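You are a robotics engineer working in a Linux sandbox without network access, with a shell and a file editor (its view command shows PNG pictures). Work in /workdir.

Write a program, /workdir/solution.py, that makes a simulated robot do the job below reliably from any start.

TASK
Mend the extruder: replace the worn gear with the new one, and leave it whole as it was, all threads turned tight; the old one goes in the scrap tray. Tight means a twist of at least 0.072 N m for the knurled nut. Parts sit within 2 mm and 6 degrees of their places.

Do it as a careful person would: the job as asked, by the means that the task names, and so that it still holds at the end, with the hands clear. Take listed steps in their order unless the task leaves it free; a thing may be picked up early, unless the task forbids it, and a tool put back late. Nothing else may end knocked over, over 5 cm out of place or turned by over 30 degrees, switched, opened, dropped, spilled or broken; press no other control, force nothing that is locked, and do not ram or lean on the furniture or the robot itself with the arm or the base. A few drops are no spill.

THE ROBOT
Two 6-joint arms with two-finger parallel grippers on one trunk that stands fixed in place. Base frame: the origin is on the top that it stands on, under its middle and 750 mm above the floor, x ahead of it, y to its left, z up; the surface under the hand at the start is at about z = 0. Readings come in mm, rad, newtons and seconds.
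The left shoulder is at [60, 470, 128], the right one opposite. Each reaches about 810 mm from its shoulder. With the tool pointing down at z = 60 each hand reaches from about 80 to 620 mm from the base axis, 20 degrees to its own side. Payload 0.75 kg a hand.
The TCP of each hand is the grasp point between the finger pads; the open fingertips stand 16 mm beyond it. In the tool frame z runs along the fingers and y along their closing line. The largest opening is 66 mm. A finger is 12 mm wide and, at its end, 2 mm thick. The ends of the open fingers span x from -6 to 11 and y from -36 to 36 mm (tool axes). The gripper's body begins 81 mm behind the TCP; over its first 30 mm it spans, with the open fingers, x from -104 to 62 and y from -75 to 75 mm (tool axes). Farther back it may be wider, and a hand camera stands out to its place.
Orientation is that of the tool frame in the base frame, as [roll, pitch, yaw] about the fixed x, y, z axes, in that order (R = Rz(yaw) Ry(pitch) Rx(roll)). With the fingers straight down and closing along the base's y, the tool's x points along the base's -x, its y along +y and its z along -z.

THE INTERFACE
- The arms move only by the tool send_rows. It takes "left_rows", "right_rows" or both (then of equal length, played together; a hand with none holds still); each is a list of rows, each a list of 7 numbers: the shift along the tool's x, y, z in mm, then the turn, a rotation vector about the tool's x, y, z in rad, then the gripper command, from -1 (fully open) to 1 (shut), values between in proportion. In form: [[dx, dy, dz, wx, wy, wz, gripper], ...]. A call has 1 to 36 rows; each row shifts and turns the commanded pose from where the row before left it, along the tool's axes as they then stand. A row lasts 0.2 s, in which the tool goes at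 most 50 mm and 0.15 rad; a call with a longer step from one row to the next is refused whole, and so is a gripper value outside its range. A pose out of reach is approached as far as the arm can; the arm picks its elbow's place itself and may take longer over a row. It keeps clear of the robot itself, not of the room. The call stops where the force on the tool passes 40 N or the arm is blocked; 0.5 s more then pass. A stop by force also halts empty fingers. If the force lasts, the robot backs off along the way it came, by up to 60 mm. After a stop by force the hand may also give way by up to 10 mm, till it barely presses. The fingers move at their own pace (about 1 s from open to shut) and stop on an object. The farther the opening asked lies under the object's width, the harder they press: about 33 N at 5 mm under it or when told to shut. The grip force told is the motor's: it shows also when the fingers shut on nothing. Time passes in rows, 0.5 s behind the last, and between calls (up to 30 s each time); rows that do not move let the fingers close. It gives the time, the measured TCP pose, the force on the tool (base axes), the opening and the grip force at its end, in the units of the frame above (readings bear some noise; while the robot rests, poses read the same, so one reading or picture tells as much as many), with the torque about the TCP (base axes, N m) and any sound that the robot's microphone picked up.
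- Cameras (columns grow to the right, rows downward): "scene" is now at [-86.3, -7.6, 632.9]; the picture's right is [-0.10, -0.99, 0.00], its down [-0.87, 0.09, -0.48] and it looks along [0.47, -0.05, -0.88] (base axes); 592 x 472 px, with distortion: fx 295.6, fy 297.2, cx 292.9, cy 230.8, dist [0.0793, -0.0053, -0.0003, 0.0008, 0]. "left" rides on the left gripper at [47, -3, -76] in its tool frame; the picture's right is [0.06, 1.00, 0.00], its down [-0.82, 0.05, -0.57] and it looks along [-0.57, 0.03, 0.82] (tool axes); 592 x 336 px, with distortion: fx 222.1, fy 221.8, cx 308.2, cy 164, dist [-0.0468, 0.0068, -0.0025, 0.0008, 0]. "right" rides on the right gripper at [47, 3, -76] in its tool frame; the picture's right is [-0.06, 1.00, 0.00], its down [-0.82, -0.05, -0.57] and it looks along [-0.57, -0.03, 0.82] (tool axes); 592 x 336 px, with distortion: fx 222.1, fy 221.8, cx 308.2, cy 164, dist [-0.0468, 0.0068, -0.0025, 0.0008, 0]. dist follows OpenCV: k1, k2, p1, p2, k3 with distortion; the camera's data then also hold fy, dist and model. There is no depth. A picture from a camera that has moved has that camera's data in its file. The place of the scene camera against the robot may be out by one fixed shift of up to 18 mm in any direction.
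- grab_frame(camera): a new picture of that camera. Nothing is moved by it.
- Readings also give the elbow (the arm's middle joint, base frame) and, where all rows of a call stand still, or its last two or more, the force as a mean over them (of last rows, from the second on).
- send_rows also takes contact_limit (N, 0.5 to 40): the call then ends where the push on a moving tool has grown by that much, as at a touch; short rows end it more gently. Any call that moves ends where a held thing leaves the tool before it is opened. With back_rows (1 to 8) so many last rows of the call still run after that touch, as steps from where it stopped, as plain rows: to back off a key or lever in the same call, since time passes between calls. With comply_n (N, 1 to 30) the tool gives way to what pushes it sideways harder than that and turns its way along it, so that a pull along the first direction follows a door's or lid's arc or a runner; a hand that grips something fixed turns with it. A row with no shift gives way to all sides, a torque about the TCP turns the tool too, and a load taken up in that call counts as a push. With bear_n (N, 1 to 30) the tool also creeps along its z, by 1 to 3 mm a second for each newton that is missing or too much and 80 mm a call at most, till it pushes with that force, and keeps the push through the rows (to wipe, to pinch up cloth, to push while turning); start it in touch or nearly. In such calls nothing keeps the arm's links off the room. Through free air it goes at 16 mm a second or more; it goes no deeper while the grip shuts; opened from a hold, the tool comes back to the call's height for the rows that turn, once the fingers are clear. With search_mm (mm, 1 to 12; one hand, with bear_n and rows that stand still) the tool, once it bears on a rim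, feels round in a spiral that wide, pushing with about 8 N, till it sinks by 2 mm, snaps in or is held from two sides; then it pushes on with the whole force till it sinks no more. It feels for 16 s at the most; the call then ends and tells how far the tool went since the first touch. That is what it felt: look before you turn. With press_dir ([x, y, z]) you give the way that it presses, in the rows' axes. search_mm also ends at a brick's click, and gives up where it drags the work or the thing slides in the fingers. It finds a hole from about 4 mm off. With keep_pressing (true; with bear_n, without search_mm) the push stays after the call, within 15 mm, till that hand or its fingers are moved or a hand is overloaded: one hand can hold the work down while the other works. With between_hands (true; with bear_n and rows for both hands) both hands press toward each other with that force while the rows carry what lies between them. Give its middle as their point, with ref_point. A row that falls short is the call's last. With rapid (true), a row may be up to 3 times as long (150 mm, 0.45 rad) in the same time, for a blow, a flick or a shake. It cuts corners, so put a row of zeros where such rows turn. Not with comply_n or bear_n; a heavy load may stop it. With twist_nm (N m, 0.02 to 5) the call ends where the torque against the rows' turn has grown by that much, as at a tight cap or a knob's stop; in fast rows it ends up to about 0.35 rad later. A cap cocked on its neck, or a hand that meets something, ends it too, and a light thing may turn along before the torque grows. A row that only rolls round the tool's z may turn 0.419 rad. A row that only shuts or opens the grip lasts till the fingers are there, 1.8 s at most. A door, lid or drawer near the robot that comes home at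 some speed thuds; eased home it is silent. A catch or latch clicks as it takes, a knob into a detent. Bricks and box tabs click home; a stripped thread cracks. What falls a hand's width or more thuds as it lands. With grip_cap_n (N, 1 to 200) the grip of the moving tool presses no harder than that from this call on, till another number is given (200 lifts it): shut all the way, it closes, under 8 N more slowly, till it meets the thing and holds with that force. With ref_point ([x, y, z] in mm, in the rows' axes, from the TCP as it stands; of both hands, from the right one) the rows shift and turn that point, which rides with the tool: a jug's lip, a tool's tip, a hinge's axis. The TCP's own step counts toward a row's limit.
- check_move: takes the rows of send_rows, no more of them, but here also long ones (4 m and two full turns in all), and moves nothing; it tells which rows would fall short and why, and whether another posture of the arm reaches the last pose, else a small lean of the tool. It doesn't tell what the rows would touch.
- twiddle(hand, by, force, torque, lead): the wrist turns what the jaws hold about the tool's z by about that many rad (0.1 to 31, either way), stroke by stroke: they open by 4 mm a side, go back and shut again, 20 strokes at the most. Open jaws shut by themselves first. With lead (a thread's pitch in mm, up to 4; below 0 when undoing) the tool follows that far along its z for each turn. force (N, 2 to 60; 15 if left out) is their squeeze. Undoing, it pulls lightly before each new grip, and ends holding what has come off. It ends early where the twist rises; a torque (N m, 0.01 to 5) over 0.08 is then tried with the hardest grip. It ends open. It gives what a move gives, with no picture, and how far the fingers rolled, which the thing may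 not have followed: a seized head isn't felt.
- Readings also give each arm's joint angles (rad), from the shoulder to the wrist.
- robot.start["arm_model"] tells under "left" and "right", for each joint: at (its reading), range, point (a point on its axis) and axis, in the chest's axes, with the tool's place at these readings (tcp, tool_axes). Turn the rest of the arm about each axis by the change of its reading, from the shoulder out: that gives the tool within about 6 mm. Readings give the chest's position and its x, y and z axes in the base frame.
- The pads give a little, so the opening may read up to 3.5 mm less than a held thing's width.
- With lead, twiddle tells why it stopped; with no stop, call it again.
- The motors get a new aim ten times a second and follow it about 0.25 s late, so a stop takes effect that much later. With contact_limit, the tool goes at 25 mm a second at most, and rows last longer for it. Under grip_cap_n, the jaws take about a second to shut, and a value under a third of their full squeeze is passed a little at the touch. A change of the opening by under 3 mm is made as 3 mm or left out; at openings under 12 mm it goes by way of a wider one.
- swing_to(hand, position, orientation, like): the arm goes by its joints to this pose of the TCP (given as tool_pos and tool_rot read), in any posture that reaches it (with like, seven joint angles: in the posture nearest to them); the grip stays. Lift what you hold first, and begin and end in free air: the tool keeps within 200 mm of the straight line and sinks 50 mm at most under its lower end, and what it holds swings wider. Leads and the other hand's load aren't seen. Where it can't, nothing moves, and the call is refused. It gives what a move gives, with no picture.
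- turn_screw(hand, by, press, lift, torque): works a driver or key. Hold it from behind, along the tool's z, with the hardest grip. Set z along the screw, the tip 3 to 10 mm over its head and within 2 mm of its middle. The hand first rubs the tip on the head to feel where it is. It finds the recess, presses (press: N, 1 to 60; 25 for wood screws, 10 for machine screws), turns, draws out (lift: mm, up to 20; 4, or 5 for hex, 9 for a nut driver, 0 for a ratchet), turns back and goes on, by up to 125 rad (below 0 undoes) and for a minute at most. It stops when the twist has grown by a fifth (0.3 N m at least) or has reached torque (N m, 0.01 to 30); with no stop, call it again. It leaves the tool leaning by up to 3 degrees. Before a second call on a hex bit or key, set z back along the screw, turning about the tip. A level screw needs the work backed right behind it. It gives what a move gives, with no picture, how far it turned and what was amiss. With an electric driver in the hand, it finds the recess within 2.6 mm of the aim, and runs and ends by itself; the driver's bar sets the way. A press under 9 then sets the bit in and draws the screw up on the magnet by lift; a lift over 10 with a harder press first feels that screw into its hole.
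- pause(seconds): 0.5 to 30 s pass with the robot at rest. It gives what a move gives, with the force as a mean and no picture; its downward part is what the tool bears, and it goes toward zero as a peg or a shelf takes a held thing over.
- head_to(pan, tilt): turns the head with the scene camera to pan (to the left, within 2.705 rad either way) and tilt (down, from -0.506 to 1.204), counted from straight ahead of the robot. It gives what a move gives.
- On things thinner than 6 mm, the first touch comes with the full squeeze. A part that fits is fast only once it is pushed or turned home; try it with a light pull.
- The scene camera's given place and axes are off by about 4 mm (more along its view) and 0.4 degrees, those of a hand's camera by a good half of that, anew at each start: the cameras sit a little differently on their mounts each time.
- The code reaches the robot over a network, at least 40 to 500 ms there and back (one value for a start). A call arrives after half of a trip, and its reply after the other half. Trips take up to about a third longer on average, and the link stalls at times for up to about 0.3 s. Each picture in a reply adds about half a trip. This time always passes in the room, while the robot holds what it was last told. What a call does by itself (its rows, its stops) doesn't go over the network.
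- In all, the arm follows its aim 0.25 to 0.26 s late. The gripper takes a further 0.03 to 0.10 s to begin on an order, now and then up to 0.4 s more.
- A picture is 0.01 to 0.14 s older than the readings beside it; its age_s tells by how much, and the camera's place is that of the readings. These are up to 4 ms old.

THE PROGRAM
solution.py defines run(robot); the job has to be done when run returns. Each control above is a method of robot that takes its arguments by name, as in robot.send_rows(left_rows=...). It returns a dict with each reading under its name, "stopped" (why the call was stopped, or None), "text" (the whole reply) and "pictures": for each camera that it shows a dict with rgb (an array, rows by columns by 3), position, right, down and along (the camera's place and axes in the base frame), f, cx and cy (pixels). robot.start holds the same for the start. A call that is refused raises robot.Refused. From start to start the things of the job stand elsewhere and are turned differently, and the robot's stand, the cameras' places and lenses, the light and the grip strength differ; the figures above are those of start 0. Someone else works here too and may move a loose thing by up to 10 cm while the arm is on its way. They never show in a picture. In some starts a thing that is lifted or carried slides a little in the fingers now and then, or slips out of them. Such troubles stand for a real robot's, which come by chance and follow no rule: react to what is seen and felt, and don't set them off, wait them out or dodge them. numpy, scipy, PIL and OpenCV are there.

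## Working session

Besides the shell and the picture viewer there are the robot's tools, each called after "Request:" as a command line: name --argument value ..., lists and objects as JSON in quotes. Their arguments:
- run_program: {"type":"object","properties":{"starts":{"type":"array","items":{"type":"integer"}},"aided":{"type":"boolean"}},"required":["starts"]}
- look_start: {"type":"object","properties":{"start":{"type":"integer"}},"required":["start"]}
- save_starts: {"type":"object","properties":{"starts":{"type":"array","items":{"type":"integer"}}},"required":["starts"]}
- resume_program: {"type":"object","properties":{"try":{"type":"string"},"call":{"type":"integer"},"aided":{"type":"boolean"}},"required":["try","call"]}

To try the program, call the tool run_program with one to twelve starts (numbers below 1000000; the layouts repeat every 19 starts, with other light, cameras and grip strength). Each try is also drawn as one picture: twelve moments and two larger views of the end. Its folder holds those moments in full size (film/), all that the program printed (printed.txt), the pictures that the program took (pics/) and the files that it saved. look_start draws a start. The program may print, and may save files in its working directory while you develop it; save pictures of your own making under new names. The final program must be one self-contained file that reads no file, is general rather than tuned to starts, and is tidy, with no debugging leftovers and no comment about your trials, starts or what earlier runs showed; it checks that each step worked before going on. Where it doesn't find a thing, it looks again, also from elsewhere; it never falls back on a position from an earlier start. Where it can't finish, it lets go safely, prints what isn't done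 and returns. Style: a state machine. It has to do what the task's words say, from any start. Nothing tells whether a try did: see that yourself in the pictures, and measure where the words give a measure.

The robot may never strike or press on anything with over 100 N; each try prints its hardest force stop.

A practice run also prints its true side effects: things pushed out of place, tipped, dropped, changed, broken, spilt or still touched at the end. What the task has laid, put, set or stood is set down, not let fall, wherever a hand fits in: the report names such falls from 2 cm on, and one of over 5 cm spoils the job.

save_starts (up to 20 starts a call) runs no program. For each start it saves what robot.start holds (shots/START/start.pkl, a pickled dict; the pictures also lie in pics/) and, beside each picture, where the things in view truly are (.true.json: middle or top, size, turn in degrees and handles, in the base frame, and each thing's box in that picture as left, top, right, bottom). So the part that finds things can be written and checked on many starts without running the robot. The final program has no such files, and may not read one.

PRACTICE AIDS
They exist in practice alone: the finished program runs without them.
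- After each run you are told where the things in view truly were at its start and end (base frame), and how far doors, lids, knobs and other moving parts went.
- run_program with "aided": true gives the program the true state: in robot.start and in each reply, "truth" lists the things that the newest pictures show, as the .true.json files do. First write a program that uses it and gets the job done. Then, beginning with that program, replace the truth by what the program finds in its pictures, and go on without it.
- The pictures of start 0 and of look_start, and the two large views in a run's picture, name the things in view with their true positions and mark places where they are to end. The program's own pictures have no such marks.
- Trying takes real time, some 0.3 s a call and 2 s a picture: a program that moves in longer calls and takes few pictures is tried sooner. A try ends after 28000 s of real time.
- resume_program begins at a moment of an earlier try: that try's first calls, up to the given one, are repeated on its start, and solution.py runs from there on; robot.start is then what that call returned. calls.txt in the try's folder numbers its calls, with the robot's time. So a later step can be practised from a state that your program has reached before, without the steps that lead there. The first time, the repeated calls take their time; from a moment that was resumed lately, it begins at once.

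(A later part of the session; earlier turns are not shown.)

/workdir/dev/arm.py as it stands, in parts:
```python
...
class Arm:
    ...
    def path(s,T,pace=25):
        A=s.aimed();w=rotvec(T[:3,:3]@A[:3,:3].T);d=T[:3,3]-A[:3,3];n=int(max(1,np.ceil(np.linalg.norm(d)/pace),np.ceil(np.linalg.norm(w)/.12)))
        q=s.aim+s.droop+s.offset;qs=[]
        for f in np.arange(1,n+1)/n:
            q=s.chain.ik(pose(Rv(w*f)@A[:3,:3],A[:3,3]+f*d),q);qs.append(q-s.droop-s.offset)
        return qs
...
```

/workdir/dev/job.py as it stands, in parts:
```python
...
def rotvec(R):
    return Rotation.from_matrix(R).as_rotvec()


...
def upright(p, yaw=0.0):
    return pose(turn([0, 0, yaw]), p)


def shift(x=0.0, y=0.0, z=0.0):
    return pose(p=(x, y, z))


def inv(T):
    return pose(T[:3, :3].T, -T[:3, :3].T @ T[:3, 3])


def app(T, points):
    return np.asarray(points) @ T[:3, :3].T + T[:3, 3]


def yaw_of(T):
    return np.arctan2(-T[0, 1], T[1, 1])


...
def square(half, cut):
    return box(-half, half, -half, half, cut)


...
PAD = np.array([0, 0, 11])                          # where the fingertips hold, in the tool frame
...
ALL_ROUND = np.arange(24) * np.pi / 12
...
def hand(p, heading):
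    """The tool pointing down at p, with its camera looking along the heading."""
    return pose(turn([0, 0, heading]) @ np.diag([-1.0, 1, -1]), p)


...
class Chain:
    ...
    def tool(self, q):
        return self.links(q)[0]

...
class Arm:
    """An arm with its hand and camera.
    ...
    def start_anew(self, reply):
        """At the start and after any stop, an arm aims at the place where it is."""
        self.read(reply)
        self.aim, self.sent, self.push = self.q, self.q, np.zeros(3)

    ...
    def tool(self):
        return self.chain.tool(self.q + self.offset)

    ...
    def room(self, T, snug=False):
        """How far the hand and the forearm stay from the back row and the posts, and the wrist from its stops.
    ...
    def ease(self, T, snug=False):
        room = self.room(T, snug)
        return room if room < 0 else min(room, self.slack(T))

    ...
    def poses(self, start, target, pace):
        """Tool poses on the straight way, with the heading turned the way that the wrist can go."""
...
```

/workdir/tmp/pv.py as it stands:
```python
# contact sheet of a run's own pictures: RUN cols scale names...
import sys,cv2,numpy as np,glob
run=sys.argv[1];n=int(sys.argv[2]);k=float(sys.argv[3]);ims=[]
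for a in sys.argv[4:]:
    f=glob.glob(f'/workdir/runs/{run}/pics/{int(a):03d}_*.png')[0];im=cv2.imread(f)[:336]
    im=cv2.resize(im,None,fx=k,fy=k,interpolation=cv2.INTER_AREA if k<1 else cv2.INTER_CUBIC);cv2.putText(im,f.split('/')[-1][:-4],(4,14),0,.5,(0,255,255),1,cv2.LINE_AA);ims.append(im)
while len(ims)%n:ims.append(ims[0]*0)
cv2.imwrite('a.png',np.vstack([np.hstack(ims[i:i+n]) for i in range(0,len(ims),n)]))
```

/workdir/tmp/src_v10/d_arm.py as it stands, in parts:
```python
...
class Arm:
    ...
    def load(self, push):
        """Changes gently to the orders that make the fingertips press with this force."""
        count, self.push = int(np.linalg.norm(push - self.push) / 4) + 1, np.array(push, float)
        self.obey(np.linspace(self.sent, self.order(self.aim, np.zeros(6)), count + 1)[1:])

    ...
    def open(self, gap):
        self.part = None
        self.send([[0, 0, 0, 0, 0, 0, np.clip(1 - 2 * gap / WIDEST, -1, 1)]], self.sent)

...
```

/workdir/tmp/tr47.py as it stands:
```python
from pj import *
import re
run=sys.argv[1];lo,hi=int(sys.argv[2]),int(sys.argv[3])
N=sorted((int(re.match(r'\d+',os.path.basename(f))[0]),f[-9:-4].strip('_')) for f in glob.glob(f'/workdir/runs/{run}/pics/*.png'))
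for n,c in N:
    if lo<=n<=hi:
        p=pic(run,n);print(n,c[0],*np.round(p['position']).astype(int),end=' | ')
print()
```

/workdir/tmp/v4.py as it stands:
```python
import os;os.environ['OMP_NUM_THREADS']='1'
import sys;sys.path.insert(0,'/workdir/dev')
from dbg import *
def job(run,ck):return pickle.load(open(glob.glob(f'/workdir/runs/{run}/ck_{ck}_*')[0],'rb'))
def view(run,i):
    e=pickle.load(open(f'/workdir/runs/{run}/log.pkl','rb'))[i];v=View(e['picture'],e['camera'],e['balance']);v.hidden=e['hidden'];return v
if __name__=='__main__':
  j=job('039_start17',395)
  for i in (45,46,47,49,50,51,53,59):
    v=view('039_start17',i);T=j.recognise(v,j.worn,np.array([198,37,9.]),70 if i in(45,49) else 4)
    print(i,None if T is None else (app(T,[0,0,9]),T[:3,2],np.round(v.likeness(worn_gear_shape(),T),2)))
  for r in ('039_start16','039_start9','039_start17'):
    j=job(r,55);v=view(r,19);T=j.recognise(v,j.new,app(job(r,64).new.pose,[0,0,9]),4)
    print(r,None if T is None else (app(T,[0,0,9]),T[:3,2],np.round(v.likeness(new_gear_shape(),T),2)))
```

```bash
cd /workdir; cp tmp/solution_047.py tmp/fallback.py; grep -n grab_frame runs/052_start131/calls.txt | awk '{print NR": "$0}' | sed -n 36,52p; ls runs/052_start131/pics/*.png | xargs -n1 basename | sort -n | awk '{print NR-3": "$0}' | sed -n 39,56p | tr '\n' ' '; echo; sed -n 322,365p runs/052_start131/calls.txt | tr '\n' ';'; echo; grep -h -o "[^]]*out of reach.*" runs/05[01]_*/say.txt | head; grep -h -i -o ".*\(short\|clear of\).*" runs/0[345]*_*/say.txt | cut -c1-260 | head -20
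```

```text
36: 207:207 291.1 s grab_frame
37: 219:219 309.4 s grab_frame
38: 230:230 326.5 s grab_frame
39: 240:240 342.5 s grab_frame
40: 250:250 358.4 s grab_frame
41: 265:265 379.5 s grab_frame
42: 279:279 399.9 s grab_frame
43: 291:291 414.2 s grab_frame
44: 295:295 418.4 s grab_frame
45: 312:312 441.5 s grab_frame
46: 334:334 468.2 s grab_frame
47: 337:337 477.3 s grab_frame
48: 341:341 489.2 s grab_frame
49: 359:359 510.0 s grab_frame
50: 362:362 514.5 s grab_frame
51: 365:365 520.8 s grab_frame
52: 368:368 526.5 s grab_frame
36: 239_right.png 37: 252_right.png 38: 264_right.png 39: 275_right.png 40: 286_right.png 41: 302_right.png 42: 317_right.png 43: 329_scene.png 44: 333_right.png 45: 351_right.png 46: 374_right.png 47: 377_scene.png 48: 381_right.png 49: 400_scene.png 50: 403_left.png 51: 406_left.png 52: 409_left.png 53: 413_left.png 
322 452.4 s send_rows;323 453.4 s send_rows;324 454.4 s send_rows;325 455.3 s send_rows;326 456.3 s send_rows;327 457.3 s send_rows;328 458.2 s send_rows;329 460.4 s send_rows;330 461.1 s send_rows;331 461.9 s send_rows;332 467.1 s send_rows;333 468.2 s pause;334 468.2 s grab_frame;335 476.3 s send_rows;336 477.2 s send_rows;337 477.3 s grab_frame;338 485.3 s send_rows;339 488.1 s send_rows;340 489.2 s pause;341 489.2 s grab_frame;342 491.1 s send_rows;343 492.2 s send_rows;344 493.2 s send_rows;345 494.2 s send_rows;346 495.1 s send_rows;347 496.1 s send_rows;348 497.0 s send_rows;349 498.0 s send_rows;350 498.9 s send_rows;351 499.7 s send_rows;352 500.5 s send_rows;353 501.6 s send_rows;354 502.8 s send_rows;355 503.9 s send_rows;356 504.9 s send_rows;357 505.7 s send_rows;358 509.9 s send_rows;359 510.0 s grab_frame;360 513.5 s send_rows;361 514.5 s pause;362 514.5 s grab_frame;363 519.6 s send_rows;364 520.7 s pause;365 520.8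 s grab_frame;
 Trouble in search: a pose is out of reach
 Trouble in recover: a pose is out of reach
 Trouble in recover: a pose is out of reach
 Trouble in recover: a pose is out of reach
 Trouble in recover: a pose is out of reach
 Trouble in recover: a pose is out of reach
 Trouble in recover: a pose is out of reach
 Trouble in recover: a pose is out of reach
 Trouble in recover: a pose is out of reach
    raise Trouble('a pose is out of reach')
[442 756s]  grip [203.63 -17.6   29.7 ] z [-0.  0. -1.] room 40 slack inf short 0.0 [('worn gear', [196.0, -17.0, 13.0], -147.0, 0)]
[471 810s]  grip [197.27  50.38  28.07] z [ 0. -0. -1.] room 38 slack inf short 0.0 [('new gear', [188.0, 47.0, 13.0], -83.0, 0)]
[505 863s]  grip [200.56  -7.89  27.78] z [-0.  0. -1.] room 36 slack inf short 0.0 [('new gear', [193.0, -12.0, 13.0], -69.0, 0)]
[573 960s]  grip [  73.85 -129.6    17.21] z [-0.  0. -1.] room 28 slack inf short 0.0 [('extruder cover', [68.0, -130.0, 5.0], -90.0, 0)]
[622 1036s]  grip [  57.68 -194.61   20.42] z [ 0.  0. -1.] room 27 slack inf short 0.0 [('knurled nut', [85.0, -283.0, 7.0], -96.0, 0), ('knurled nut', [52.0, -196.0, 7.0], 153.0, 0)]
[762 1279s]  grip [  91.09 -282.14   20.48] z [-0.  0. -1.] room 27 slack inf short 0.0 [('knurled nut', [85.0, -283.0, 7.0], -96.0, 0), ('knurled nut', [182.0, -221.0, 89.0], 62.0, 0)]
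[150 255s]  grip [198.86  68.11  24.34] z [ 0.57 -0.24 -0.79] room 59 slack 41.0 short -1.96 [('new gear', [210.0, 72.0, 13.0], -85.0, 0)]
[604 1078s]  grip [ 208.49 -130.05   16.61] z [ 0.28 -0.42 -0.87] room 23 slack 114.0 short 1.95 [('knurled nut', [218.0, -139.0, 7.0], -130.0, 0), ('knurled nut', [128.0, -234.0, 7.0], -50.0, 0)]
[644 1152s]  grip [202.38 -67.54  19.13] z [ 0.  0. -1.] room 26 slack inf short 1.57 [('knurled nut', [204.0, -72.0, 9.0], 156.0, 90), ('knurled nut', [128.0, -234.0, 7.0], -50.0, 0)]
[391 629s]  grip [  26.41 -217.22   75.39] z [ 0.  0. -1.] room 99 slack inf short 1.57 [('worn gear', [33.0, -220.0, 63.0], -78.0, 90)]
[434 708s]  grip [  26.99 -220.86   76.51] z [ 0.  0. -1.] room 95 slack inf short 1.57 [('worn gear', [33.0, -223.0, 63.0], -76.0, 90)]
[397 641s]  grip [217.23 -34.98  29.01] z [-0. -0. -1.] room 26 slack inf short 0.0 [('worn gear', [212.0, -36.0, 13.0], 123.0, 0)]
[426 689s]  grip [224.3   26.34  27.79] z [ 0.  0. -1.] room 18 slack inf short 0.0 [('new gear', [227.0, 24.0, 13.0], -97.0, 0)]
[470 758s]  grip [ 161.01 -188.9    18.98] z [ 0.33  0.37 -0.87] room -23 slack -35.0 short -1.57 [('new gear', [167.0, -182.0, 9.0], -42.0, 90)]
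[509 830s]  grip [ 156.13 -183.49   17.79] z [ 0.33  0.37 -0.87] room -17 slack -32.0 short 0.38 [('new gear', [162.0, -177.0, 9.0], -43.0, 90)]
[540 880s]  grip [ 156.76 -183.06   14.83] z [ 0.33  0.37 -0.87] room -18 slack -35.0 short 0.38 [('new gear', [162.0, -177.0, 9.0], -43.0, 90)]
[183 273s]  grip [   2.79 -248.92   18.63] z [ 0.58  0.2  -0.79] room 56 slack 59.0 short 1.57 [('knurled nut', [97.0, -137.0, 89.0], -140.0, 0), ('knurled nut', [2.0, -248.0, 9.0], -72.0, 90)]
[360 556s]  grip [204.56 -17.75  29.54] z [-0. -0. -1.] room 33 slack inf short 0.0 [('worn gear', [196.0, -18.0, 13.0], 11.0, 0)]
[401 631s]  grip [209.61  43.55  27.43] z [-0. -0. -1.] room 33 slack inf short 0.0 [('new gear', [210.0, 41.0, 13.0], -102.0, 0)]
[398 617s]  grip [146.61 -13.62  25.6 ] z [ 0. -0. -1.] room 36 slack inf short 0.0 [('worn gear', [145.0, -13.0, 9.0], -74.0, 0)]
```

```bash
cd /workdir; cat dev/wrap.py
```

```text
"""Dev harness: logs what job.py does, checkpoints its state before each state, and can resume."""
import sys,pickle,os,time,traceback,builtins;sys.path.insert(0,'/workdir/dev')
import job
from job import *
np.set_printoptions(precision=2,suppress=True,linewidth=220)
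class Counting:
    def __init__(s,robot,n=0):s._r=robot;s.n=n;s.t=robot.start['time'];s.start=robot.start;s.Refused=robot.Refused;s.truth=None;s.last=None
    def __getattr__(s,k):
        f=getattr(s._r,k)
        def g(**kw):
            s.n+=1;r=f(**kw);s.t=r.get('time',s.t)
            if r.get('truth'):s.truth=r['truth']
            if 'time' in r:s.last=r
            CALLS.append((s.n,k,kw,{a:b for a,b in r.items() if a!='pictures'}))
            if r.get('stopped'):say('STOPPED',r['stopped'])
            if r.get('heard'):say('HEARD',r['heard'])
            return r
        return g
LAST=[None];R=None;LOG=[];CALLS=[];OUT=open('say.txt','w',buffering=1)
def say(*a):builtins.print(f'[{R.n} {R.t:.0f}s]',*a,file=OUT)
def hook(cls,name,after):
    f=getattr(cls,name)
    def g(s,*a,**k):
        n=R.n;r=f(s,*a,**k);after(s,a,k,r,R.n-n);return r
    g.__name__=name;setattr(cls,name,g)
def deg(T):return np.degrees(rotvec(T[:3,:3]))
def install():
    def onfit(v,a,k,r,n):
        if not hasattr(v,'id'):v.id=len(LOG);LOG.append(dict(picture=v.picture,camera=v.camera,balance=v.balance,hidden=v.hidden,n=R.n,fits=[],truth=R.truth,q=getattr(v,'q',None),gap=getattr(v,'gap',None)))
        LOG[v.id]['fits'].append((a[0],a[1],a[2],r[0],r[1]))
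    hook(View,'fit',onfit)
    def onfind(v,a,k,r,n):
        if a[2] in (8,12):return
        if len(a[0])<5 and a[3] is not FREE:say(' like',np.round(v.likeness(a[0],r[0]),2))
        c=[0,0,max(s.z1 for s in a[0])-10];say(' find v%s'%getattr(v,'id','-'),round(r[1],2),'at',r[0][:3,3],round(np.degrees(yaw_of(r[0])),1),'moved',app(r[0],c)-app(a[1][0],c))
    hook(View,'find',onfind)
    hook(Arm,'settle',lambda s,a,k,r,n:say(' settle',n,app(s.tool(),[0,0,14])-app(a[0],[0,0,14]),np.degrees(rotvec(s.tool()[:3,:3]@a[0][:3,:3].T))))
    hook(Arm,'glide',lambda s,a,k,r,n:say(' glide',round(a[0],1),r,'lag',(s.tool()-s.aimed())[:3,3],'z',round(s.tool()[2,3],1),'Fz',[c[3][s.side+'_contact_force'][2] for c in CALLS[len(CALLS)-n:]]))
    if not os.environ.get('QUIET'):hook(Arm,'roll',lambda s,a,k,r,n:say(' roll',round(a[0],2),'lag',(s.tool()-s.aimed())[:3,3],'J6',round(1000*(s.sent-s.q)[5],1),'M',R.last[s.side+'_moment'][2],'F',s.force,'gap',s.gap,R.last[s.side+'_finger_force']))
    hook(Arm,'bear',lambda s,a,k,r,n:say(' bear',a[0],n,'moved',(s.tool()-s.aimed())[:3,3],'F',s.force))
    hook(Arm,'load',lambda s,a,k,r,n:say('  load',a[0],'at',s.tool()[:3,3],'F',s.force))
    hook(Job,'plan_hold',lambda s,a,k,r,n:say(' plan',np.degrees(r[0]),r[1],np.degrees(r[2:])))
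    job.print=say
    hook(Job,'lift_seen',lambda s,a,k,r,n:say(' lift',a[0].name,r,[(round(f[4],2),(inv(s.frame)@f[3])[:3,3]-a[0].seat) for f in [max((f for f in LOG[-1]['fits'] if f[2][5]==3),key=lambda f:f[4])]]))
    hook(Job,'recognise',lambda s,a,k,r,n:say(' recognise',['v%s'%getattr(v,'id','-') for v in a[0]],a[1].name,None if r is None else (app(r,a[1].middle),r[:3,2],[round(v.likeness(a[1].shape(),v.fit(a[1].shape(),r,STANDING)[0])[0],2) for v in a[0]])))
    hook(Job,'spot',lambda s,a,k,r,n:say(' spot v%d'%(len(LOG)-1),n,a[1].name,app(a[1].pose,a[1].middle),a[1].pose[:3,2],round(LAST[0].likeness(a[1].shape(),a[1].pose)[0],2)))
    hook(Arm,'look',lambda s,a,k,r,n:LAST.__setitem__(0,r))
    hook(Job,'glance',lambda s,a,k,r,n:say(' glance v%d'%(len(LOG)-1),r is not None,round(max(f[4] for f in LOG[-1]['fits'] if len(f[0])>8),2),s.frame[:3,3],round(np.degrees(yaw_of(s.frame)),1)))
    hook(Job,'likely_places',lambda s,a,k,r,n:say(' places',[np.int32(p[:2]).tolist() for p in r[:12]]))
    hook(Arm,'shut',lambda s,a,k,r,n:say(' shut',s.gap))
    hook(Arm,'fit_offsets',lambda s,a,k,r,n:say(' offsets',np.degrees(s.offset),'eye',s.eye[:3,3],'T',r[:3,3],round(np.degrees(yaw_of(r)),1)))
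    hook(Job,'measure_hold',lambda s,a,k,r,n:say(' hold v%d'%a[1].id,round(max(f[4] for f in LOG[a[1].id]['fits']),2),a[0].hold[:3,3],deg(hand([0,0,0],0)@a[0].hold)))
    hook(Job,'choose_grip',lambda s,a,k,r,n:say(' grip',r[0][:3,3],'z',r[0][:3,2],r[1:],'ease',round(a[0].ease(r[0])),'righting',np.round(a[1].righting(inv(r[0])@a[1].pose),2),tr(*[n for n in('knurled nut','extruder cover','worn gear','new gear') if a[1].name in n])))
    hook(Job,'put_down',lambda s,a,k,r,n:say(' put',a[0].tool()[:3,3],a[0].tool()[:3,2],tr('knurled nut','extruder cover','worn gear','new gear')))
def dump(j,name):
    r=j.robot;m=j.mishaps;j.mishaps=j.robot=j.right.robot=j.left.robot=None;pickle.dump(j,open(name,'wb'));j.robot=j.right.robot=j.left.robot=r;j.mishaps=m
def tr(*names):
    return [(t['name'],t['centre'],t['yaw'],t['tilt']) for t in R.truth or [] if 'centre' in t and t['name'] in (names or('extruder','knurled nut','extruder cover','worn gear','new gear'))]
def start(robot,ckpt=None):
    global R
    R=Counting(robot,int(ckpt.split('ck_')[1].split('_')[0]) if ckpt else 0);install()
    if not ckpt:return Job(R)
    j=pickle.load(open('/workdir/runs/'+ckpt,'rb'));j.robot=j.right.robot=j.left.robot=R;j.right.push=j.right.push+np.zeros(3);j.left.push=j.left.push+np.zeros(3)
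    fresh=Job(R);j.mishaps=fresh.mishaps;j.arms=j.right,j.left;j.right.other,j.left.other=j.left,j.right
    for p,f in zip(j.parts,fresh.parts):p.grip=f.grip
    for a,b in [(j,fresh),(j.right,fresh.right),(j.left,fresh.left),*zip(j.parts,fresh.parts)]:
        for k,v in vars(b).items():
            if not hasattr(a,k):setattr(a,k,v)
    return j
STATES=[]
def main(robot,ckpt=None,first='stand_clear',then=None,stop=None,faults=(),limit=2300):
    j=start(robot,ckpt);inject(j,faults)
    try:
        state=getattr(j,first) if first else None
        while state:
            dump(j,f'ck_{R.n}_{state.__name__}.pkl');say('STATE',state.__name__,tr())
            if state.__name__==stop or R.t>limit or j.troubles['search']>1:say('Not done: cut');break
            state=j.step(state) if hasattr(j,'step') else state()
        dump(j,f'ck_{R.n}_end.pkl')
        if then:then(j)
    except Exception:
        say(traceback.format_exc());dump(j,f'ck_{R.n}_crash.pkl')
    finally:
        pickle.dump(LOG,open('log.pkl','wb'));pickle.dump(CALLS,open('calls.pkl','wb'))

# ---- fault injection: ('drop', part index, k-th travel with it, fraction, lean deg) / ('fool', state, visit, what, dx, dy, dyaw)
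def inject(j,faults):
    count=Counter();travel=Arm.travel;step=Job.step
    def t(s,target):
        if s.part is None:return travel(s,target)
        k=j.parts.index(s.part);count[k]+=1
        for f in faults:
            if f[:3]==('drop',k,count[k]):
                aims=s.route(target);n=int(round(f[3]*len(aims)))
                if n:s.play(aims[:n])
                T=s.aimed()
                if f[4]:
                    s.go(hand(T[:3,3],s.bearing(T[:3,3])+1.5));T=s.aimed();s.go(T@pose(turn([0,-np.radians(f[4]),0])))
                p=s.part;s.open(p.width+14);say('INJECTED drop',p.name,s.tool()[:3,3]);s.go(T);s.read(R.pause(seconds=1));say('  lies',tr(*[n for n in('knurled nut','extruder cover','worn gear','new gear') if p.name in n]));s.part=p
                s.send([[0,0,0,0,0,0,1]],s.sent)
        return travel(s,target)
    def st(s,state):
        for f in faults:
            if f[:3]==('fool',state.__name__,s.visits[state.__name__]+1):
                say('INJECTED',f);D=lambda T:shift(f[4],f[5])@T@upright([0,0,0],np.radians(f[6]))
                if f[3]=='frame':s.set_frame(D(s.frame))
                elif f[3]=='scrap':s.scrap=D(s.scrap)
                else:s.parts[f[3]].pose=D(s.parts[f[3]].pose)
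        return step(s,state)
    Arm.travel=t;Job.step=st
def number():return int(os.getcwd().split('start')[-1].split('_')[0])
```

```bash
cd /workdir; python3 - <<'E'
import pickle,glob,re,collections
C=collections.Counter();ex={}
for f in sorted(glob.glob('runs/0[345]*/calls.pkl')):
    try:calls=pickle.load(open(f,'rb'))
    except Exception as e:continue
    for n,k,kw,r in calls:
        for l in r.get('text','').split('\n'):
            if l.startswith(('time','left_','right_','chest','head pan','right joints allow','left joints allow','stops so far')) or not l.strip() or k=='grab_frame':continue
            key=re.sub(r'[-\d.]+','#',l)[:230];C[key]+=1;ex.setdefault(key,[]).append((f.split('/')[1],n))
for k,v in C.most_common(40):print(v,k,sorted(set(a for a,b in ex[k]))[-4:])
E
```

```text
339 stopped in row # (right hand): the torque grew by the amount asked; the commanded pose is now the measured one ['051_start123', '051_start61', '051_start73', '051_start80']
73 heard: pop ['051_start123', '051_start61', '051_start73', '051_start80']
63 heard: snap ['051_start123', '051_start61', '051_start73', '051_start80']
34 stopped in row # (right hand): the held thing left the tool; the commanded pose is now the measured one ['044_start85', '044_start87', '050_start117', '051_start118']
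33 stopped in row # (right hand): the force on the tool passed its limit at # N (the readings are from after the stop); the commanded pose is now the measured one ['040_start43', '040_start44', '043_start68', '044_start85']
27 heard: thud ['044_start86', '044_start87', '044_start88', '051_start118']
16 left hand out of reach, approached as far as the arm can: row # (row #: joint # at its end (# is at the shoulder); short by # mm and # rad) ['039_start17']
6 left hand out of reach, approached as far as the arm can: row # (row #: the arm would meet the robot's body; short by # mm and # rad) ['036_start6', '044_start82']
2 stopped in row # (left hand): the held thing left the tool; the commanded pose is now the measured one ['039_start17', '040_start43']
2 right hand out of reach, approached as far as the arm can: row # (row #: the arm would meet the robot's body; short by # mm and # rad) ['040_start44', '042_start52']
1 heard: thud, thud, thud, thud ['040_start48']
1 stopped in row # (left hand): the force on the tool passed its limit at # N (the readings are from after the stop); the commanded pose is now the measured one ['041_start54']
1 the right wrist leant on something, up to # N ['042_start50']
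1 the right forearm leant on something, up to # N ['042_start50']
1 right hand out of reach, approached as far as the arm can: row # (row #: the arm is stretched; short by # mm and # rad) ['050_start123']
```

Request:
resume_program --try "052_start131" --call 326

```text
start 131: the program ran to its end; ended at 458 s after 3 calls; force stops 0; side effects: ex cover is still touched; picture: runs/055_start131/film.png
truly, at the start (base frame, mm): extruder middle [129.0, -244.0, 46.0], turned -142.0 degrees; extruder cover middle [129.0, -244.0, 77.0], turned -142.0 degrees; new gear middle [210.0, -11.0, 13.0], turned -88.0 degrees; knurled nut middle [132.0, -222.0, 89.0], turned -142.0 degrees; knurled nut middle [126.0, -266.0, 89.0], turned -142.0 degrees; scrap top [226.0, 137.0, 4.0], turned -107.0 degrees; insert press knob middle [416.0, -20.0, 230.0], slid to -0.0 (shut 0.0, open 75.0); leaflet middle [376.0, -265.0, 169.0], turned -90.0 degrees; bench power supply output button middle [405.0, 148.0, 85.0], slid to -0.0 (shut 0.0, open 3.0); spares tray middle [212.0, -65.0, 5.0], turned -88.0 degrees; soldering iron middle [325.0, -490.0, 39.0], turned -90.0 degrees; scrap tray middle [226.0, 137.0, 10.0], turned -107.0 degrees; test fan middle [319.0, 190.0, 42.0], turned to 0.0 degrees (shut 0.0, open 360.0); soldering iron cord middle [306.0, -428.0, 6.0]; iron rest middle [300.0, -490.0, 24.0], turned -90.0 degrees; bench power supply volts dial middle [399.0, 222.0, 75.0], turned to 0.0 degrees (shut 0.0, open 180.0)
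truly, at the end (base frame, mm): extruder middle [129.0, -244.0, 46.0], turned -143.0 degrees; extruder cover middle [11.0, -293.0, 5.0], turned 15.0 degrees; new gear middle [210.0, -11.0, 13.0], turned -88.0 degrees; knurled nut middle [96.0, -118.0, 7.0], turned 113.0 degrees; knurled nut middle [20.0, -181.0, 7.0], turned -160.0 degrees; worn gear middle [129.0, -244.0, 63.0], turned -143.0 degrees; scrap top [226.0, 137.0, 4.0], turned -107.0 degrees; pasted board middle [225.0, 350.0, 6.0], turned -86.0 degrees; battery cell middle [220.0, 275.0, 9.0], turned 0.0 degrees; battery cell middle [210.0, 240.0, 9.0], turned 0.0 degrees; cell charger test button middle [330.0, 390.0, 25.0], slid to -0.0 (shut 0.0, open 3.0); rough bracket middle [220.0, 470.0, 21.0], turned -90.0 degrees; test fan middle [319.0, 190.0, 42.0], turned to 0.0 degrees (shut 0.0, open 360.0); reflow hot plate start button middle [252.0, 525.0, 28.0], slid to -0.0 (shut 0.0, open 3.0); bench power supply volts dial middle [399.0, 222.0, 75.0], turned to 0.0 degrees (shut 0.0, open 180.0); scrap tray middle [226.0, 137.0, 10.0], turned -107.0 degrees
truly, parts that move: insert press knob slides from 0 (shut) to 75 (open) mm: -0 at the start, -0 to -0 on the way, -0 at the end; bench power supply output button slides from 0 (shut) to 3 (open) mm: -0 at the start, -0 to -0 on the way, -0 at the end; test fan turns from 0 (shut) to 360 (open) degrees: 0 at the start, 0 to 0 on the way, 0 at the end; bench power supply volts dial turns from 0 (shut) to 180 (open) degrees: 0 at the start, 0 to 0 on the way, 0 at the end; cell charger test button slides from 0 (shut) to 3 (open) mm: -0 at the start, -0 to -0 on the way, -0 at the end; bench power supply power switch turns from -7 (shut) to 7 (open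) degrees: -7 at the start, -7 to -7 on the way, -7 at the end; reflow hot plate start button slides from 0 (shut) to 3 (open) mm: -0 at the start, -0 to -0 on the way, -0 at the end
time: 456.3
right_tool_pos: [13.6, -292.5, 17.0]
right_tool_rot: [3.131, -0.059, 0.32]
right_contact_force: [0.8, 0.0, 4.8]
right_moment: [0.02, 0.14, 0.03]
right_finger_gap: 41.2
right_finger_force: 32.5
right_joint angles: [1.892, -0.269, 0.0, 2.648, -0.087, 0.775, -1.508]
right_elbow: [66.9, -491.0, 433.0]
right joints allow a turn about the tool's z of: [4.538, -1.571]
----
time: 457.8
right_tool_pos: [13.6, -292.5, 17.0]
right_tool_rot: [3.131, -0.059, 0.32]
right_contact_force: [-0.2, 0.5, 5.6]
right_mean force: [-0.02, 0.63, 4.32]
right_moment: [0.02, 0.11, 0.04]
right_finger_gap: 41.2
right_finger_force: 32.8
right_joint angles: [1.892, -0.269, 0.0, 2.648, -0.087, 0.775, -1.508]
right_elbow: [66.9, -491.0, 433.0]
----
```

```bash
cd /workdir; cat > solution.py <<'E'
import sys;sys.path.insert(0,'/workdir/dev')
from job import *
def show(r):
    print(' | '.join(l for l in r['text'].split('\n') if not l.startswith(('left', 'chest', 'head','right_mom','right_fin','right_elb','right joints','time'))))
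def run(robot):
    for d in (1,2,3,6):
        print(d,robot.check_move(right_rows=[[0,0,d,0,0,0,1]])['text'][:300])
    r=robot.send_rows(right_rows=[[0,0,0,0,0,0,-1]]);r=robot.send_rows(right_rows=[[0,0,-40,0,0,0,-1]]*3+[[0,0,0,0,0,0,-1]]*3);show(r)
    a=Arm(robot,'right');a.start_anew(r)
    r=robot.swing_to(hand='right',position=r['right_tool_pos'],orientation=r['right_tool_rot'],like=r['right_joint angles']);show(r)
    show(robot.pause(seconds=1))
    r=robot.pause(seconds=1);a.start_anew(r)
    here=a.tool();out=[]
    for d in (170,185,200,215,230):
        for b in (0,0.8,1.57,2.0):
            p=a.shoulder[:2]+d*np.array([np.cos(b),np.sin(b)]);s=''
            for k in range(-2,3):
                T=hand([*p,12],b+k*1.25);up=shift(z=120)@T
                way=[here,*a.poses(here,up,1e3)[7::8],up,T];D=[inv(u)@v for u,v in zip(way,way[1:])]
                t=robot.check_move(right_rows=[[*map(float,m[:3,3]),*map(float,rotvec(m[:3,:3])),-1] for m in D])['text']
                import re
                m=re.findall(r'short by ([\d.]+) mm',t);s+=' %s/%d'%(m[-1] if m else '.',a.room(T))
            print(d,b,s)
    print(t)
E
python3 - <<'E'
import sys,pickle,glob,numpy as np;sys.path.insert(0,'/workdir/dev')
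import job;from job import *
np.set_printoptions(precision=1,suppress=True,linewidth=200)
D=[];X=[];L=[]
for f in glob.glob('runs/0[45]*/ck_*.pkl'):
    try:j=pickle.load(open(f,'rb'))
    except Exception as e:continue
    if f.endswith('screw_down.pkl'):
        a=j.right;D.append(a.droop*1000);X.append(app(a.chain.tool(a.q+a.droop),PAD)-app(a.chain.tool(a.q),PAD))
    if f.endswith(('fit_gear.pkl',)):L.append(j.left.droop*1000)
print(len(D));print(np.percentile(D,[0,2,10,50,90,98,100],axis=0));print(np.percentile(X,[0,2,10,50,90,98,100],axis=0));print(np.percentile(L,[0,2,10,50,90,98,100],axis=0))
E
```

```text
99
[[-20.9  -7.  -10.2 -25.5 -15.6 -27. ]
 [-10.9  -2.   -8.  -21.8 -13.8 -18.2]
 [ -6.6   0.4  -3.9 -19.3  -8.3 -12.5]
 [ -0.    4.2   1.4  -3.6  -0.2  -4.6]
 [  4.2  12.5   9.6   2.1   7.    8.7]
 [  8.   17.3  11.5   7.6  13.8  18. ]
 [  9.4  19.6  13.4  11.   14.2  20.2]]
[[-1.9 -5.3 -6.7]
 [-1.4 -4.2 -6. ]
 [-0.9 -2.9 -4.9]
 [ 0.6 -1.  -1.5]
 [ 3.9  0.3 -0.2]
 [ 5.7  2.1  1. ]
 [ 6.6  2.6  2.1]]
[[-30.4  -8.1  -7.8 -28.  -46.2 -41. ]
 [ -9.6  -8.   -5.5 -27.6 -16.3 -12.6]
 [ -3.2  -4.2  -0.3 -23.7 -10.5  -6. ]
 [ -0.3   7.4   5.7 -19.6  -4.1   7.8]
 [  2.7  14.   12.1   8.4   4.8  14.9]
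 [  4.4  20.8  14.4  16.8  11.8  16.8]
 [  5.2  22.8  14.4  31.3  12.   20.8]]
```

Request:
resume_program --try "052_start131" --call 326

```text
start 131: the program ran to its end; ended at 468 s after 109 calls; force stops 0; side effects: none; picture: runs/056_start131/film.png
truly, at the start (base frame, mm): extruder middle [129.0, -244.0, 46.0], turned -142.0 degrees; extruder cover middle [129.0, -244.0, 77.0], turned -142.0 degrees; new gear middle [210.0, -11.0, 13.0], turned -88.0 degrees; knurled nut middle [132.0, -222.0, 89.0], turned -142.0 degrees; knurled nut middle [126.0, -266.0, 89.0], turned -142.0 degrees; scrap top [226.0, 137.0, 4.0], turned -107.0 degrees; insert press knob middle [416.0, -20.0, 230.0], slid to -0.0 (shut 0.0, open 75.0); leaflet middle [376.0, -265.0, 169.0], turned -90.0 degrees; bench power supply output button middle [405.0, 148.0, 85.0], slid to -0.0 (shut 0.0, open 3.0); spares tray middle [212.0, -65.0, 5.0], turned -88.0 degrees; soldering iron middle [325.0, -490.0, 39.0], turned -90.0 degrees; scrap tray middle [226.0, 137.0, 10.0], turned -107.0 degrees; test fan middle [319.0, 190.0, 42.0], turned to 0.0 degrees (shut 0.0, open 360.0); soldering iron cord middle [306.0, -428.0, 6.0]; iron rest middle [300.0, -490.0, 24.0], turned -90.0 degrees; bench power supply volts dial middle [399.0, 222.0, 75.0], turned to 0.0 degrees (shut 0.0, open 180.0)
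truly, at the end (base frame, mm): extruder middle [129.0, -244.0, 46.0], turned -143.0 degrees; extruder cover middle [11.0, -293.0, 5.0], turned 15.0 degrees; new gear middle [210.0, -11.0, 13.0], turned -88.0 degrees; knurled nut middle [96.0, -118.0, 7.0], turned 113.0 degrees; knurled nut middle [20.0, -181.0, 7.0], turned -160.0 degrees; worn gear middle [129.0, -244.0, 63.0], turned -143.0 degrees; scrap top [226.0, 137.0, 4.0], turned -107.0 degrees; pasted board middle [225.0, 350.0, 6.0], turned -86.0 degrees; battery cell middle [220.0, 275.0, 9.0], turned 0.0 degrees; battery cell middle [210.0, 240.0, 9.0], turned 0.0 degrees; cell charger test button middle [330.0, 390.0, 25.0], slid to -0.0 (shut 0.0, open 3.0); rough bracket middle [220.0, 470.0, 21.0], turned -90.0 degrees; test fan middle [319.0, 190.0, 42.0], turned to 0.0 degrees (shut 0.0, open 360.0); reflow hot plate start button middle [252.0, 525.0, 28.0], slid to -0.0 (shut 0.0, open 3.0); bench power supply volts dial middle [399.0, 222.0, 75.0], turned to 0.0 degrees (shut 0.0, open 180.0); scrap tray middle [226.0, 137.0, 10.0], turned -107.0 degrees
truly, parts that move: insert press knob slides from 0 (shut) to 75 (open) mm: -0 at the start, -0 to -0 on the way, -0 at the end; bench power supply output button slides from 0 (shut) to 3 (open) mm: -0 at the start, -0 to -0 on the way, -0 at the end; test fan turns from 0 (shut) to 360 (open) degrees: 0 at the start, 0 to 0 on the way, 0 at the end; bench power supply volts dial turns from 0 (shut) to 180 (open) degrees: 0 at the start, 0 to 0 on the way, 0 at the end; cell charger test button slides from 0 (shut) to 3 (open) mm: -0 at the start, -0 to -0 on the way, -0 at the end; reflow hot plate start button slides from 0 (shut) to 3 (open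) mm: -0 at the start, -0 to -0 on the way, -0 at the end
1 every row is in reach
2 every row is in reach
3 every row is in reach
6 right hand would fall short: row 1 (row 1: the arm would meet the robot's body; short by 6.0 mm and 0.0 rad; no clear posture reaches the last pose from here; it does with the tool turned by [-0.122, -0.227, -0.017] rad about the base axes)
right_tool_pos: [7.9, -296.6, 132.0] | right_tool_rot: [3.109, -0.063, 0.318] | right_contact_force: [0.9, 0.1, -1.6] | right_mean force: [0.56, 0.32, -1.28] | right_joint angles: [1.93, -0.527, 0.0, 2.388, -0.065, 1.316, -1.511]
right_tool_pos: [7.9, -297.1, 131.5] | right_tool_rot: [3.107, -0.061, 0.317] | right_contact_force: [0.7, -0.5, 1.8] | right_joint angles: [1.93, -0.527, 0.0, 2.389, -0.063, 1.318, -1.511]
right_tool_pos: [7.7, -297.0, 131.2] | right_tool_rot: [3.105, -0.061, 0.318] | right_contact_force: [0.7, 0.3, 0.8] | right_mean force: [-0.1, 0.4, 1.39] | right_joint angles: [1.93, -0.525, 0.0, 2.391, -0.063, 1.318, -1.511]
170 0  ./4 27.0/-5 ./-29 32.0/-5 ./4
170 0.8  ./4 46.0/9 ./27 46.0/9 ./4
170 1.57  ./4 35.0/9 ./28 31.0/9 ./4
170 2.0  ./4 49.0/9 ./27 51.0/9 ./4
185 0  ./-9 ./-20 ./-44 ./-20 ./-9
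185 0.8  ./19 ./13 ./28 ./24 ./19
185 1.57  ./19 ./24 ./42 ./24 ./19
185 2.0  ./19 5.0/24 ./42 5.0/24 ./19
200 0  ./-24 ./-35 ./-59 ./-35 ./-24
200 0.8  ./27 ./2 ./18 ./24 ./33
200 1.57  ./33 ./39 ./57 ./39 ./33
200 2.0  ./33 ./39 ./57 ./39 ./33
215 0  ./-39 ./-50 ./-74 ./-50 ./-39
215 0.8  ./16 ./-7 ./8 ./14 ./25
215 1.57  ./47 ./54 ./72 ./54 ./47
215 2.0  ./47 ./54 ./72 ./54 ./47
230 0  ./-54 ./-65 ./-89 ./-65 ./-54
230 0.8  ./6 ./-17 ./-2 ./4 ./15
230 1.57  ./62 ./69 ./87 ./69 ./62
230 2.0  ./62 ./69 ./87 ./69 ./62
every row is in reach
```

```bash
cd /workdir; cp tmp/solution_047.py solution.py; grep -n "SCRAP_SHAPE =\|def square\|def box\|BACK_ROW\b.*=\|TRAY_FLOOR.*=" -A3 dev/job.py | head -50; cat tmp/pj.py | head -30; cd tmp; python3 tr47.py 052_start127 380 700
```

```text
139:def box(x0, x1, y0, y1, cut=0.0):
140-    if not cut:
141-        return [[x0, y0], [x1, y0], [x1, y1], [x0, y1]]
142-    return [[x0 + cut, y0], [x1 - cut, y0], [x1, y0 + cut], [x1, y1 - cut],
--
146:def square(half, cut):
147-    return box(-half, half, -half, half, cut)
148-
149-
--
161:TRAY_FLOOR = 4.0
162-
163-
164-def spot_on(paint, z, x, y, radius, weight=1.0):
--
206:SCRAP_SHAPE = [Solid('red', 0, 20, box(-50, 50, -45, 45, 3))]
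207-
208-
209-def first_hits(solids, eye, rays):
--
231:BENCH_FRONT, BACK_ROW, BENCH_SIDE = -60, 300, 370
232-
233-# The direction in RGB along which a paint stands out; where two meet, the later one counts.
234-TINTS = {paint: unit(np.array(tint, float)) for paint, tint in (
from v4 import *
def pic(run,n):
    f=glob.glob(f'/workdir/runs/{run}/pics/{n:03d}_*.png')[0];J=json.load(open(f[:-4]+'.json'))
    J['rgb']=cv2.cvtColor(cv2.imread(f),cv2.COLOR_BGR2RGB);return J
def pview(run,n):
    p=pic(run,n);return View(p,campose(p))
402 r 90 -167 197 | 427 r 90 -165 203 | 445 r 233 -22 125 | 462 l 152 2 137 | 465 l 178 5 139 | 478 l 292 189 172 | 487 r 29 -237 242 | 489 s -101 -21 624 | 493 l 165 -10 130 | 510 s -101 -21 624 | 513 r 144 -84 216 | 516 r 139 -84 141 | 519 r 204 -97 138 | 522 r 216 -31 139 | 527 l 133 -15 136 | 531 l 153 -21 137 | 544 l 292 190 172 | 552 r 29 -236 240 | 554 s -101 -21 624 | 558 l 164 -10 140 | 577 s -101 -21 624 | 580 r 143 -81 216 | 583 r 139 -82 142 | 586 r 204 -94 138 | 589 r 215 -27 138 | 594 l 133 -13 135 | 597 l 200 -11 139 | 601 l 221 -13 139 | 616 l 296 189 172 | 619 l 276 178 139 | 635 s -101 -21 624 | 638 l 212 242 215 | 641 l 274 178 139 | 644 l 228 224 142 | 648 l 229 130 133 | 653 r 171 -5 138 | 667 r 54 -252 223 | 670 r 54 -250 191 | 
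```

```bash
cd /workdir/tmp; python3 pv.py 052_start127 3 0.7 465 478 544 601 616 619; python3 - <<'E'
import sys,pickle,glob;sys.path.insert(0,'/workdir/dev')
from job import *
j=pickle.load(open(glob.glob('/workdir/runs/051_start80/ck_*_fit_gear.pkl')[0],'rb'));a=j.left
print(j.scrap[:3,3],np.degrees(yaw_of(j.scrap)))
for c in ((236,191,-101),(233,211,-88),(242,191,-101),(246,180,-135)):
  S=upright([c[0],c[1],0],np.radians(c[2]));print(c)
  for x,y in ((0,0),*square(15,0),*square(22,0)):
    p=app(S,[x,y,4]);r=[a.ease(hand(p+[0,0,25],h)@shift(x=-3)) for h in ALL_ROUND];print('  ',x,y,p[:2].round(),round(max(r),1),np.degrees(ALL_ROUND[np.argmax(r)]).round())
E
```

```text
[ 2.37968725e+02  2.09140353e+02 -1.89482904e-02] 91.6791285028211
(236, 191, -101)
   0 0 [236. 191.] 10.2 180.0
   -15 -15 [224. 209.] 22.1 180.0
   15 -15 [218. 179.] 27.8 180.0
   15 15 [248. 173.] -1.6 180.0
   -15 15 [254. 203.] -7.4 180.0
   -22 -22 [219. 217.] 27.6 180.0
   22 -22 [210. 174.] 36.0 180.0
   22 22 [253. 165.] -7.2 180.0
   -22 22 [262. 208.] -15.6 180.0
(233, 211, -88)
   0 0 [233. 211.] 13.2 180.0
   -15 -15 [217. 225.] 28.7 180.0
   15 -15 [219. 195.] 27.7 180.0
   15 15 [249. 197.] -2.3 180.0
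   -15 15 [247. 227.] -1.2 180.0
   -22 -22 [210. 232.] 36.0 180.0
   22 -22 [212. 188.] 34.4 180.0
   22 22 [256. 190.] -9.5 180.0
   -22 22 [254. 234.] -8.0 180.0
(242, 191, -101)
   0 0 [242. 191.] 4.2 180.0
   -15 -15 [230. 209.] 16.1 180.0
   15 -15 [224. 179.] 21.8 180.0
   15 15 [254. 173.] -7.6 180.0
   -15 15 [260. 203.] -13.4 180.0
   -22 -22 [225. 217.] 21.6 180.0
   22 -22 [216. 174.] 30.0 180.0
   22 22 [259. 165.] -13.2 180.0
   -22 22 [268. 208.] -21.6 180.0
(246, 180, -135)
   0 0 [246. 180.] 0.2 180.0
   -15 -15 [246. 201.] 0.2 180.0
   15 -15 [225. 180.] 21.4 180.0
   15 15 [246. 159.] 0.2 180.0
   -15 15 [267. 180.] -21.0 180.0
   -22 -22 [246. 211.] 0.2 180.0
   22 -22 [215. 180.] 31.3 180.0
   22 22 [246. 149.] 0.2 180.0
   -22 22 [277. 180.] -30.9 180.0
```

View /workdir/tmp/a.png

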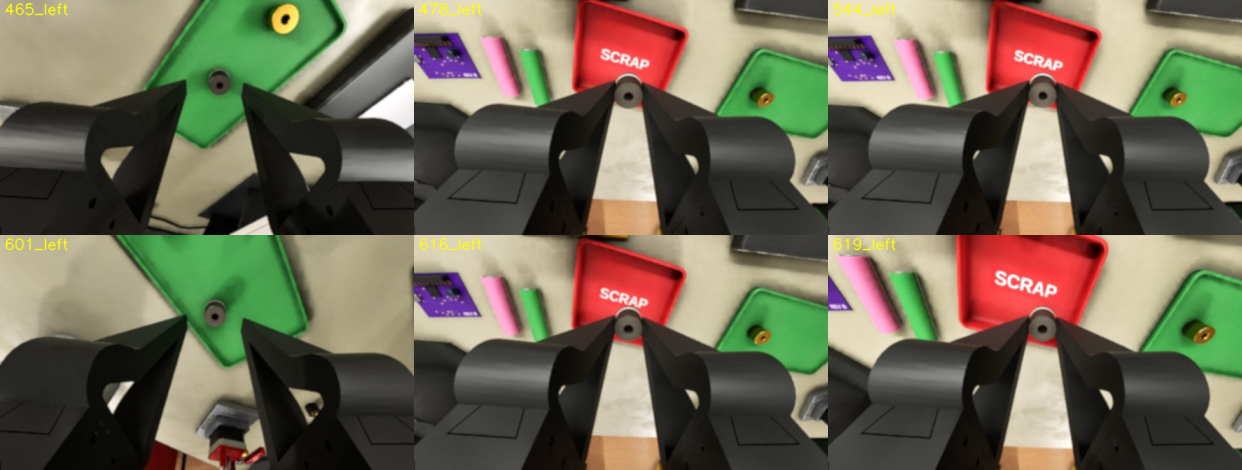

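```bash
cd /workdir/tmp; python3 tr47.py 052_start128 560 1200
```

```text
586 r 158 -239 190 | 606 r 13 -186 131 | 624 r 181 -230 215 | 628 r 180 -229 192 | 661 r 95 -319 133 | 675 r 184 -184 220 | 679 r 188 -187 196 | 692 r 189 -185 196 | 702 r 188 -186 196 | 716 r 189 -186 197 | 731 r 189 -186 196 | 743 r 188 -186 196 | 763 r 189 -187 197 | 780 r 193 -164 238 | 783 s -92 -16 629 | 787 r 166 -76 132 | 802 s -92 -16 629 | 805 r 157 -74 218 | 808 r 156 -74 140 | 811 r 222 -78 138 | 814 r 227 -12 139 | 818 r 227 -12 138 | 830 r 188 -187 221 | 833 r 188 -187 197 | 847 r 186 -187 197 | 862 r 188 -186 198 | 874 r 186 -186 196 | 883 r 188 -186 196 | 902 r 158 -169 191 | 914 r 159 -170 190 | 924 r 158 -169 191 | 937 r 158 -170 188 | 948 r 157 -170 189 | 958 r 158 -170 187 | 969 r 158 -170 188 | 985 r 198 -228 183 | 997 r 201 -215 184 | 1017 r 75 -199 133 | 1030 r 194 -144 220 | 1033 r 195 -145 198 | 1046 r 196 -146 199 | 1060 r 194 -145 200 | 1080 r 164 -128 191 | 1089 r 165 -128 191 | 1100 r 165 -129 190 | 1111 r 166 -128 189 | 1123 r 167 -129 188 | 1134 r 166 -130 187 | 1143 r 166 -129 188 | 1157 r 204 -150 184 | 1170 r 207 -158 184 | 1187 r 131 -269 215 | 1190 r 142 -230 214 | 1194 l 162 230 168 | 1198 l 162 230 140 | 
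```

```bash
cd /workdir/tmp; python3 - <<'E'
import cv2,glob,numpy as np
ims=[]
for n in (661,675,679,692,702,716,731,743,763,780,830,833,847,862,874,883):
    im=cv2.imread(glob.glob(f'/workdir/runs/052_start128/pics/{n}_*.png')[0])[30:210,215:395];im=cv2.resize(im,None,fx=1.6,fy=1.6,interpolation=cv2.INTER_CUBIC);cv2.putText(im,str(n),(4,14),0,.5,(0,255,255),1);ims.append(im)
cv2.imwrite('a.png',np.vstack([np.hstack(ims[i:i+4]) for i in range(0,16,4)]))
E
awk '$1>600 && $1<830 && /grab_frame/{printf "%s ",$1}' ../runs/052_start128/calls.txt
```

```text
610 623 627 640 650 663 678 690 709 726 729 733 748 751 754 757 760 764 776 779 792 807 819 828 
```

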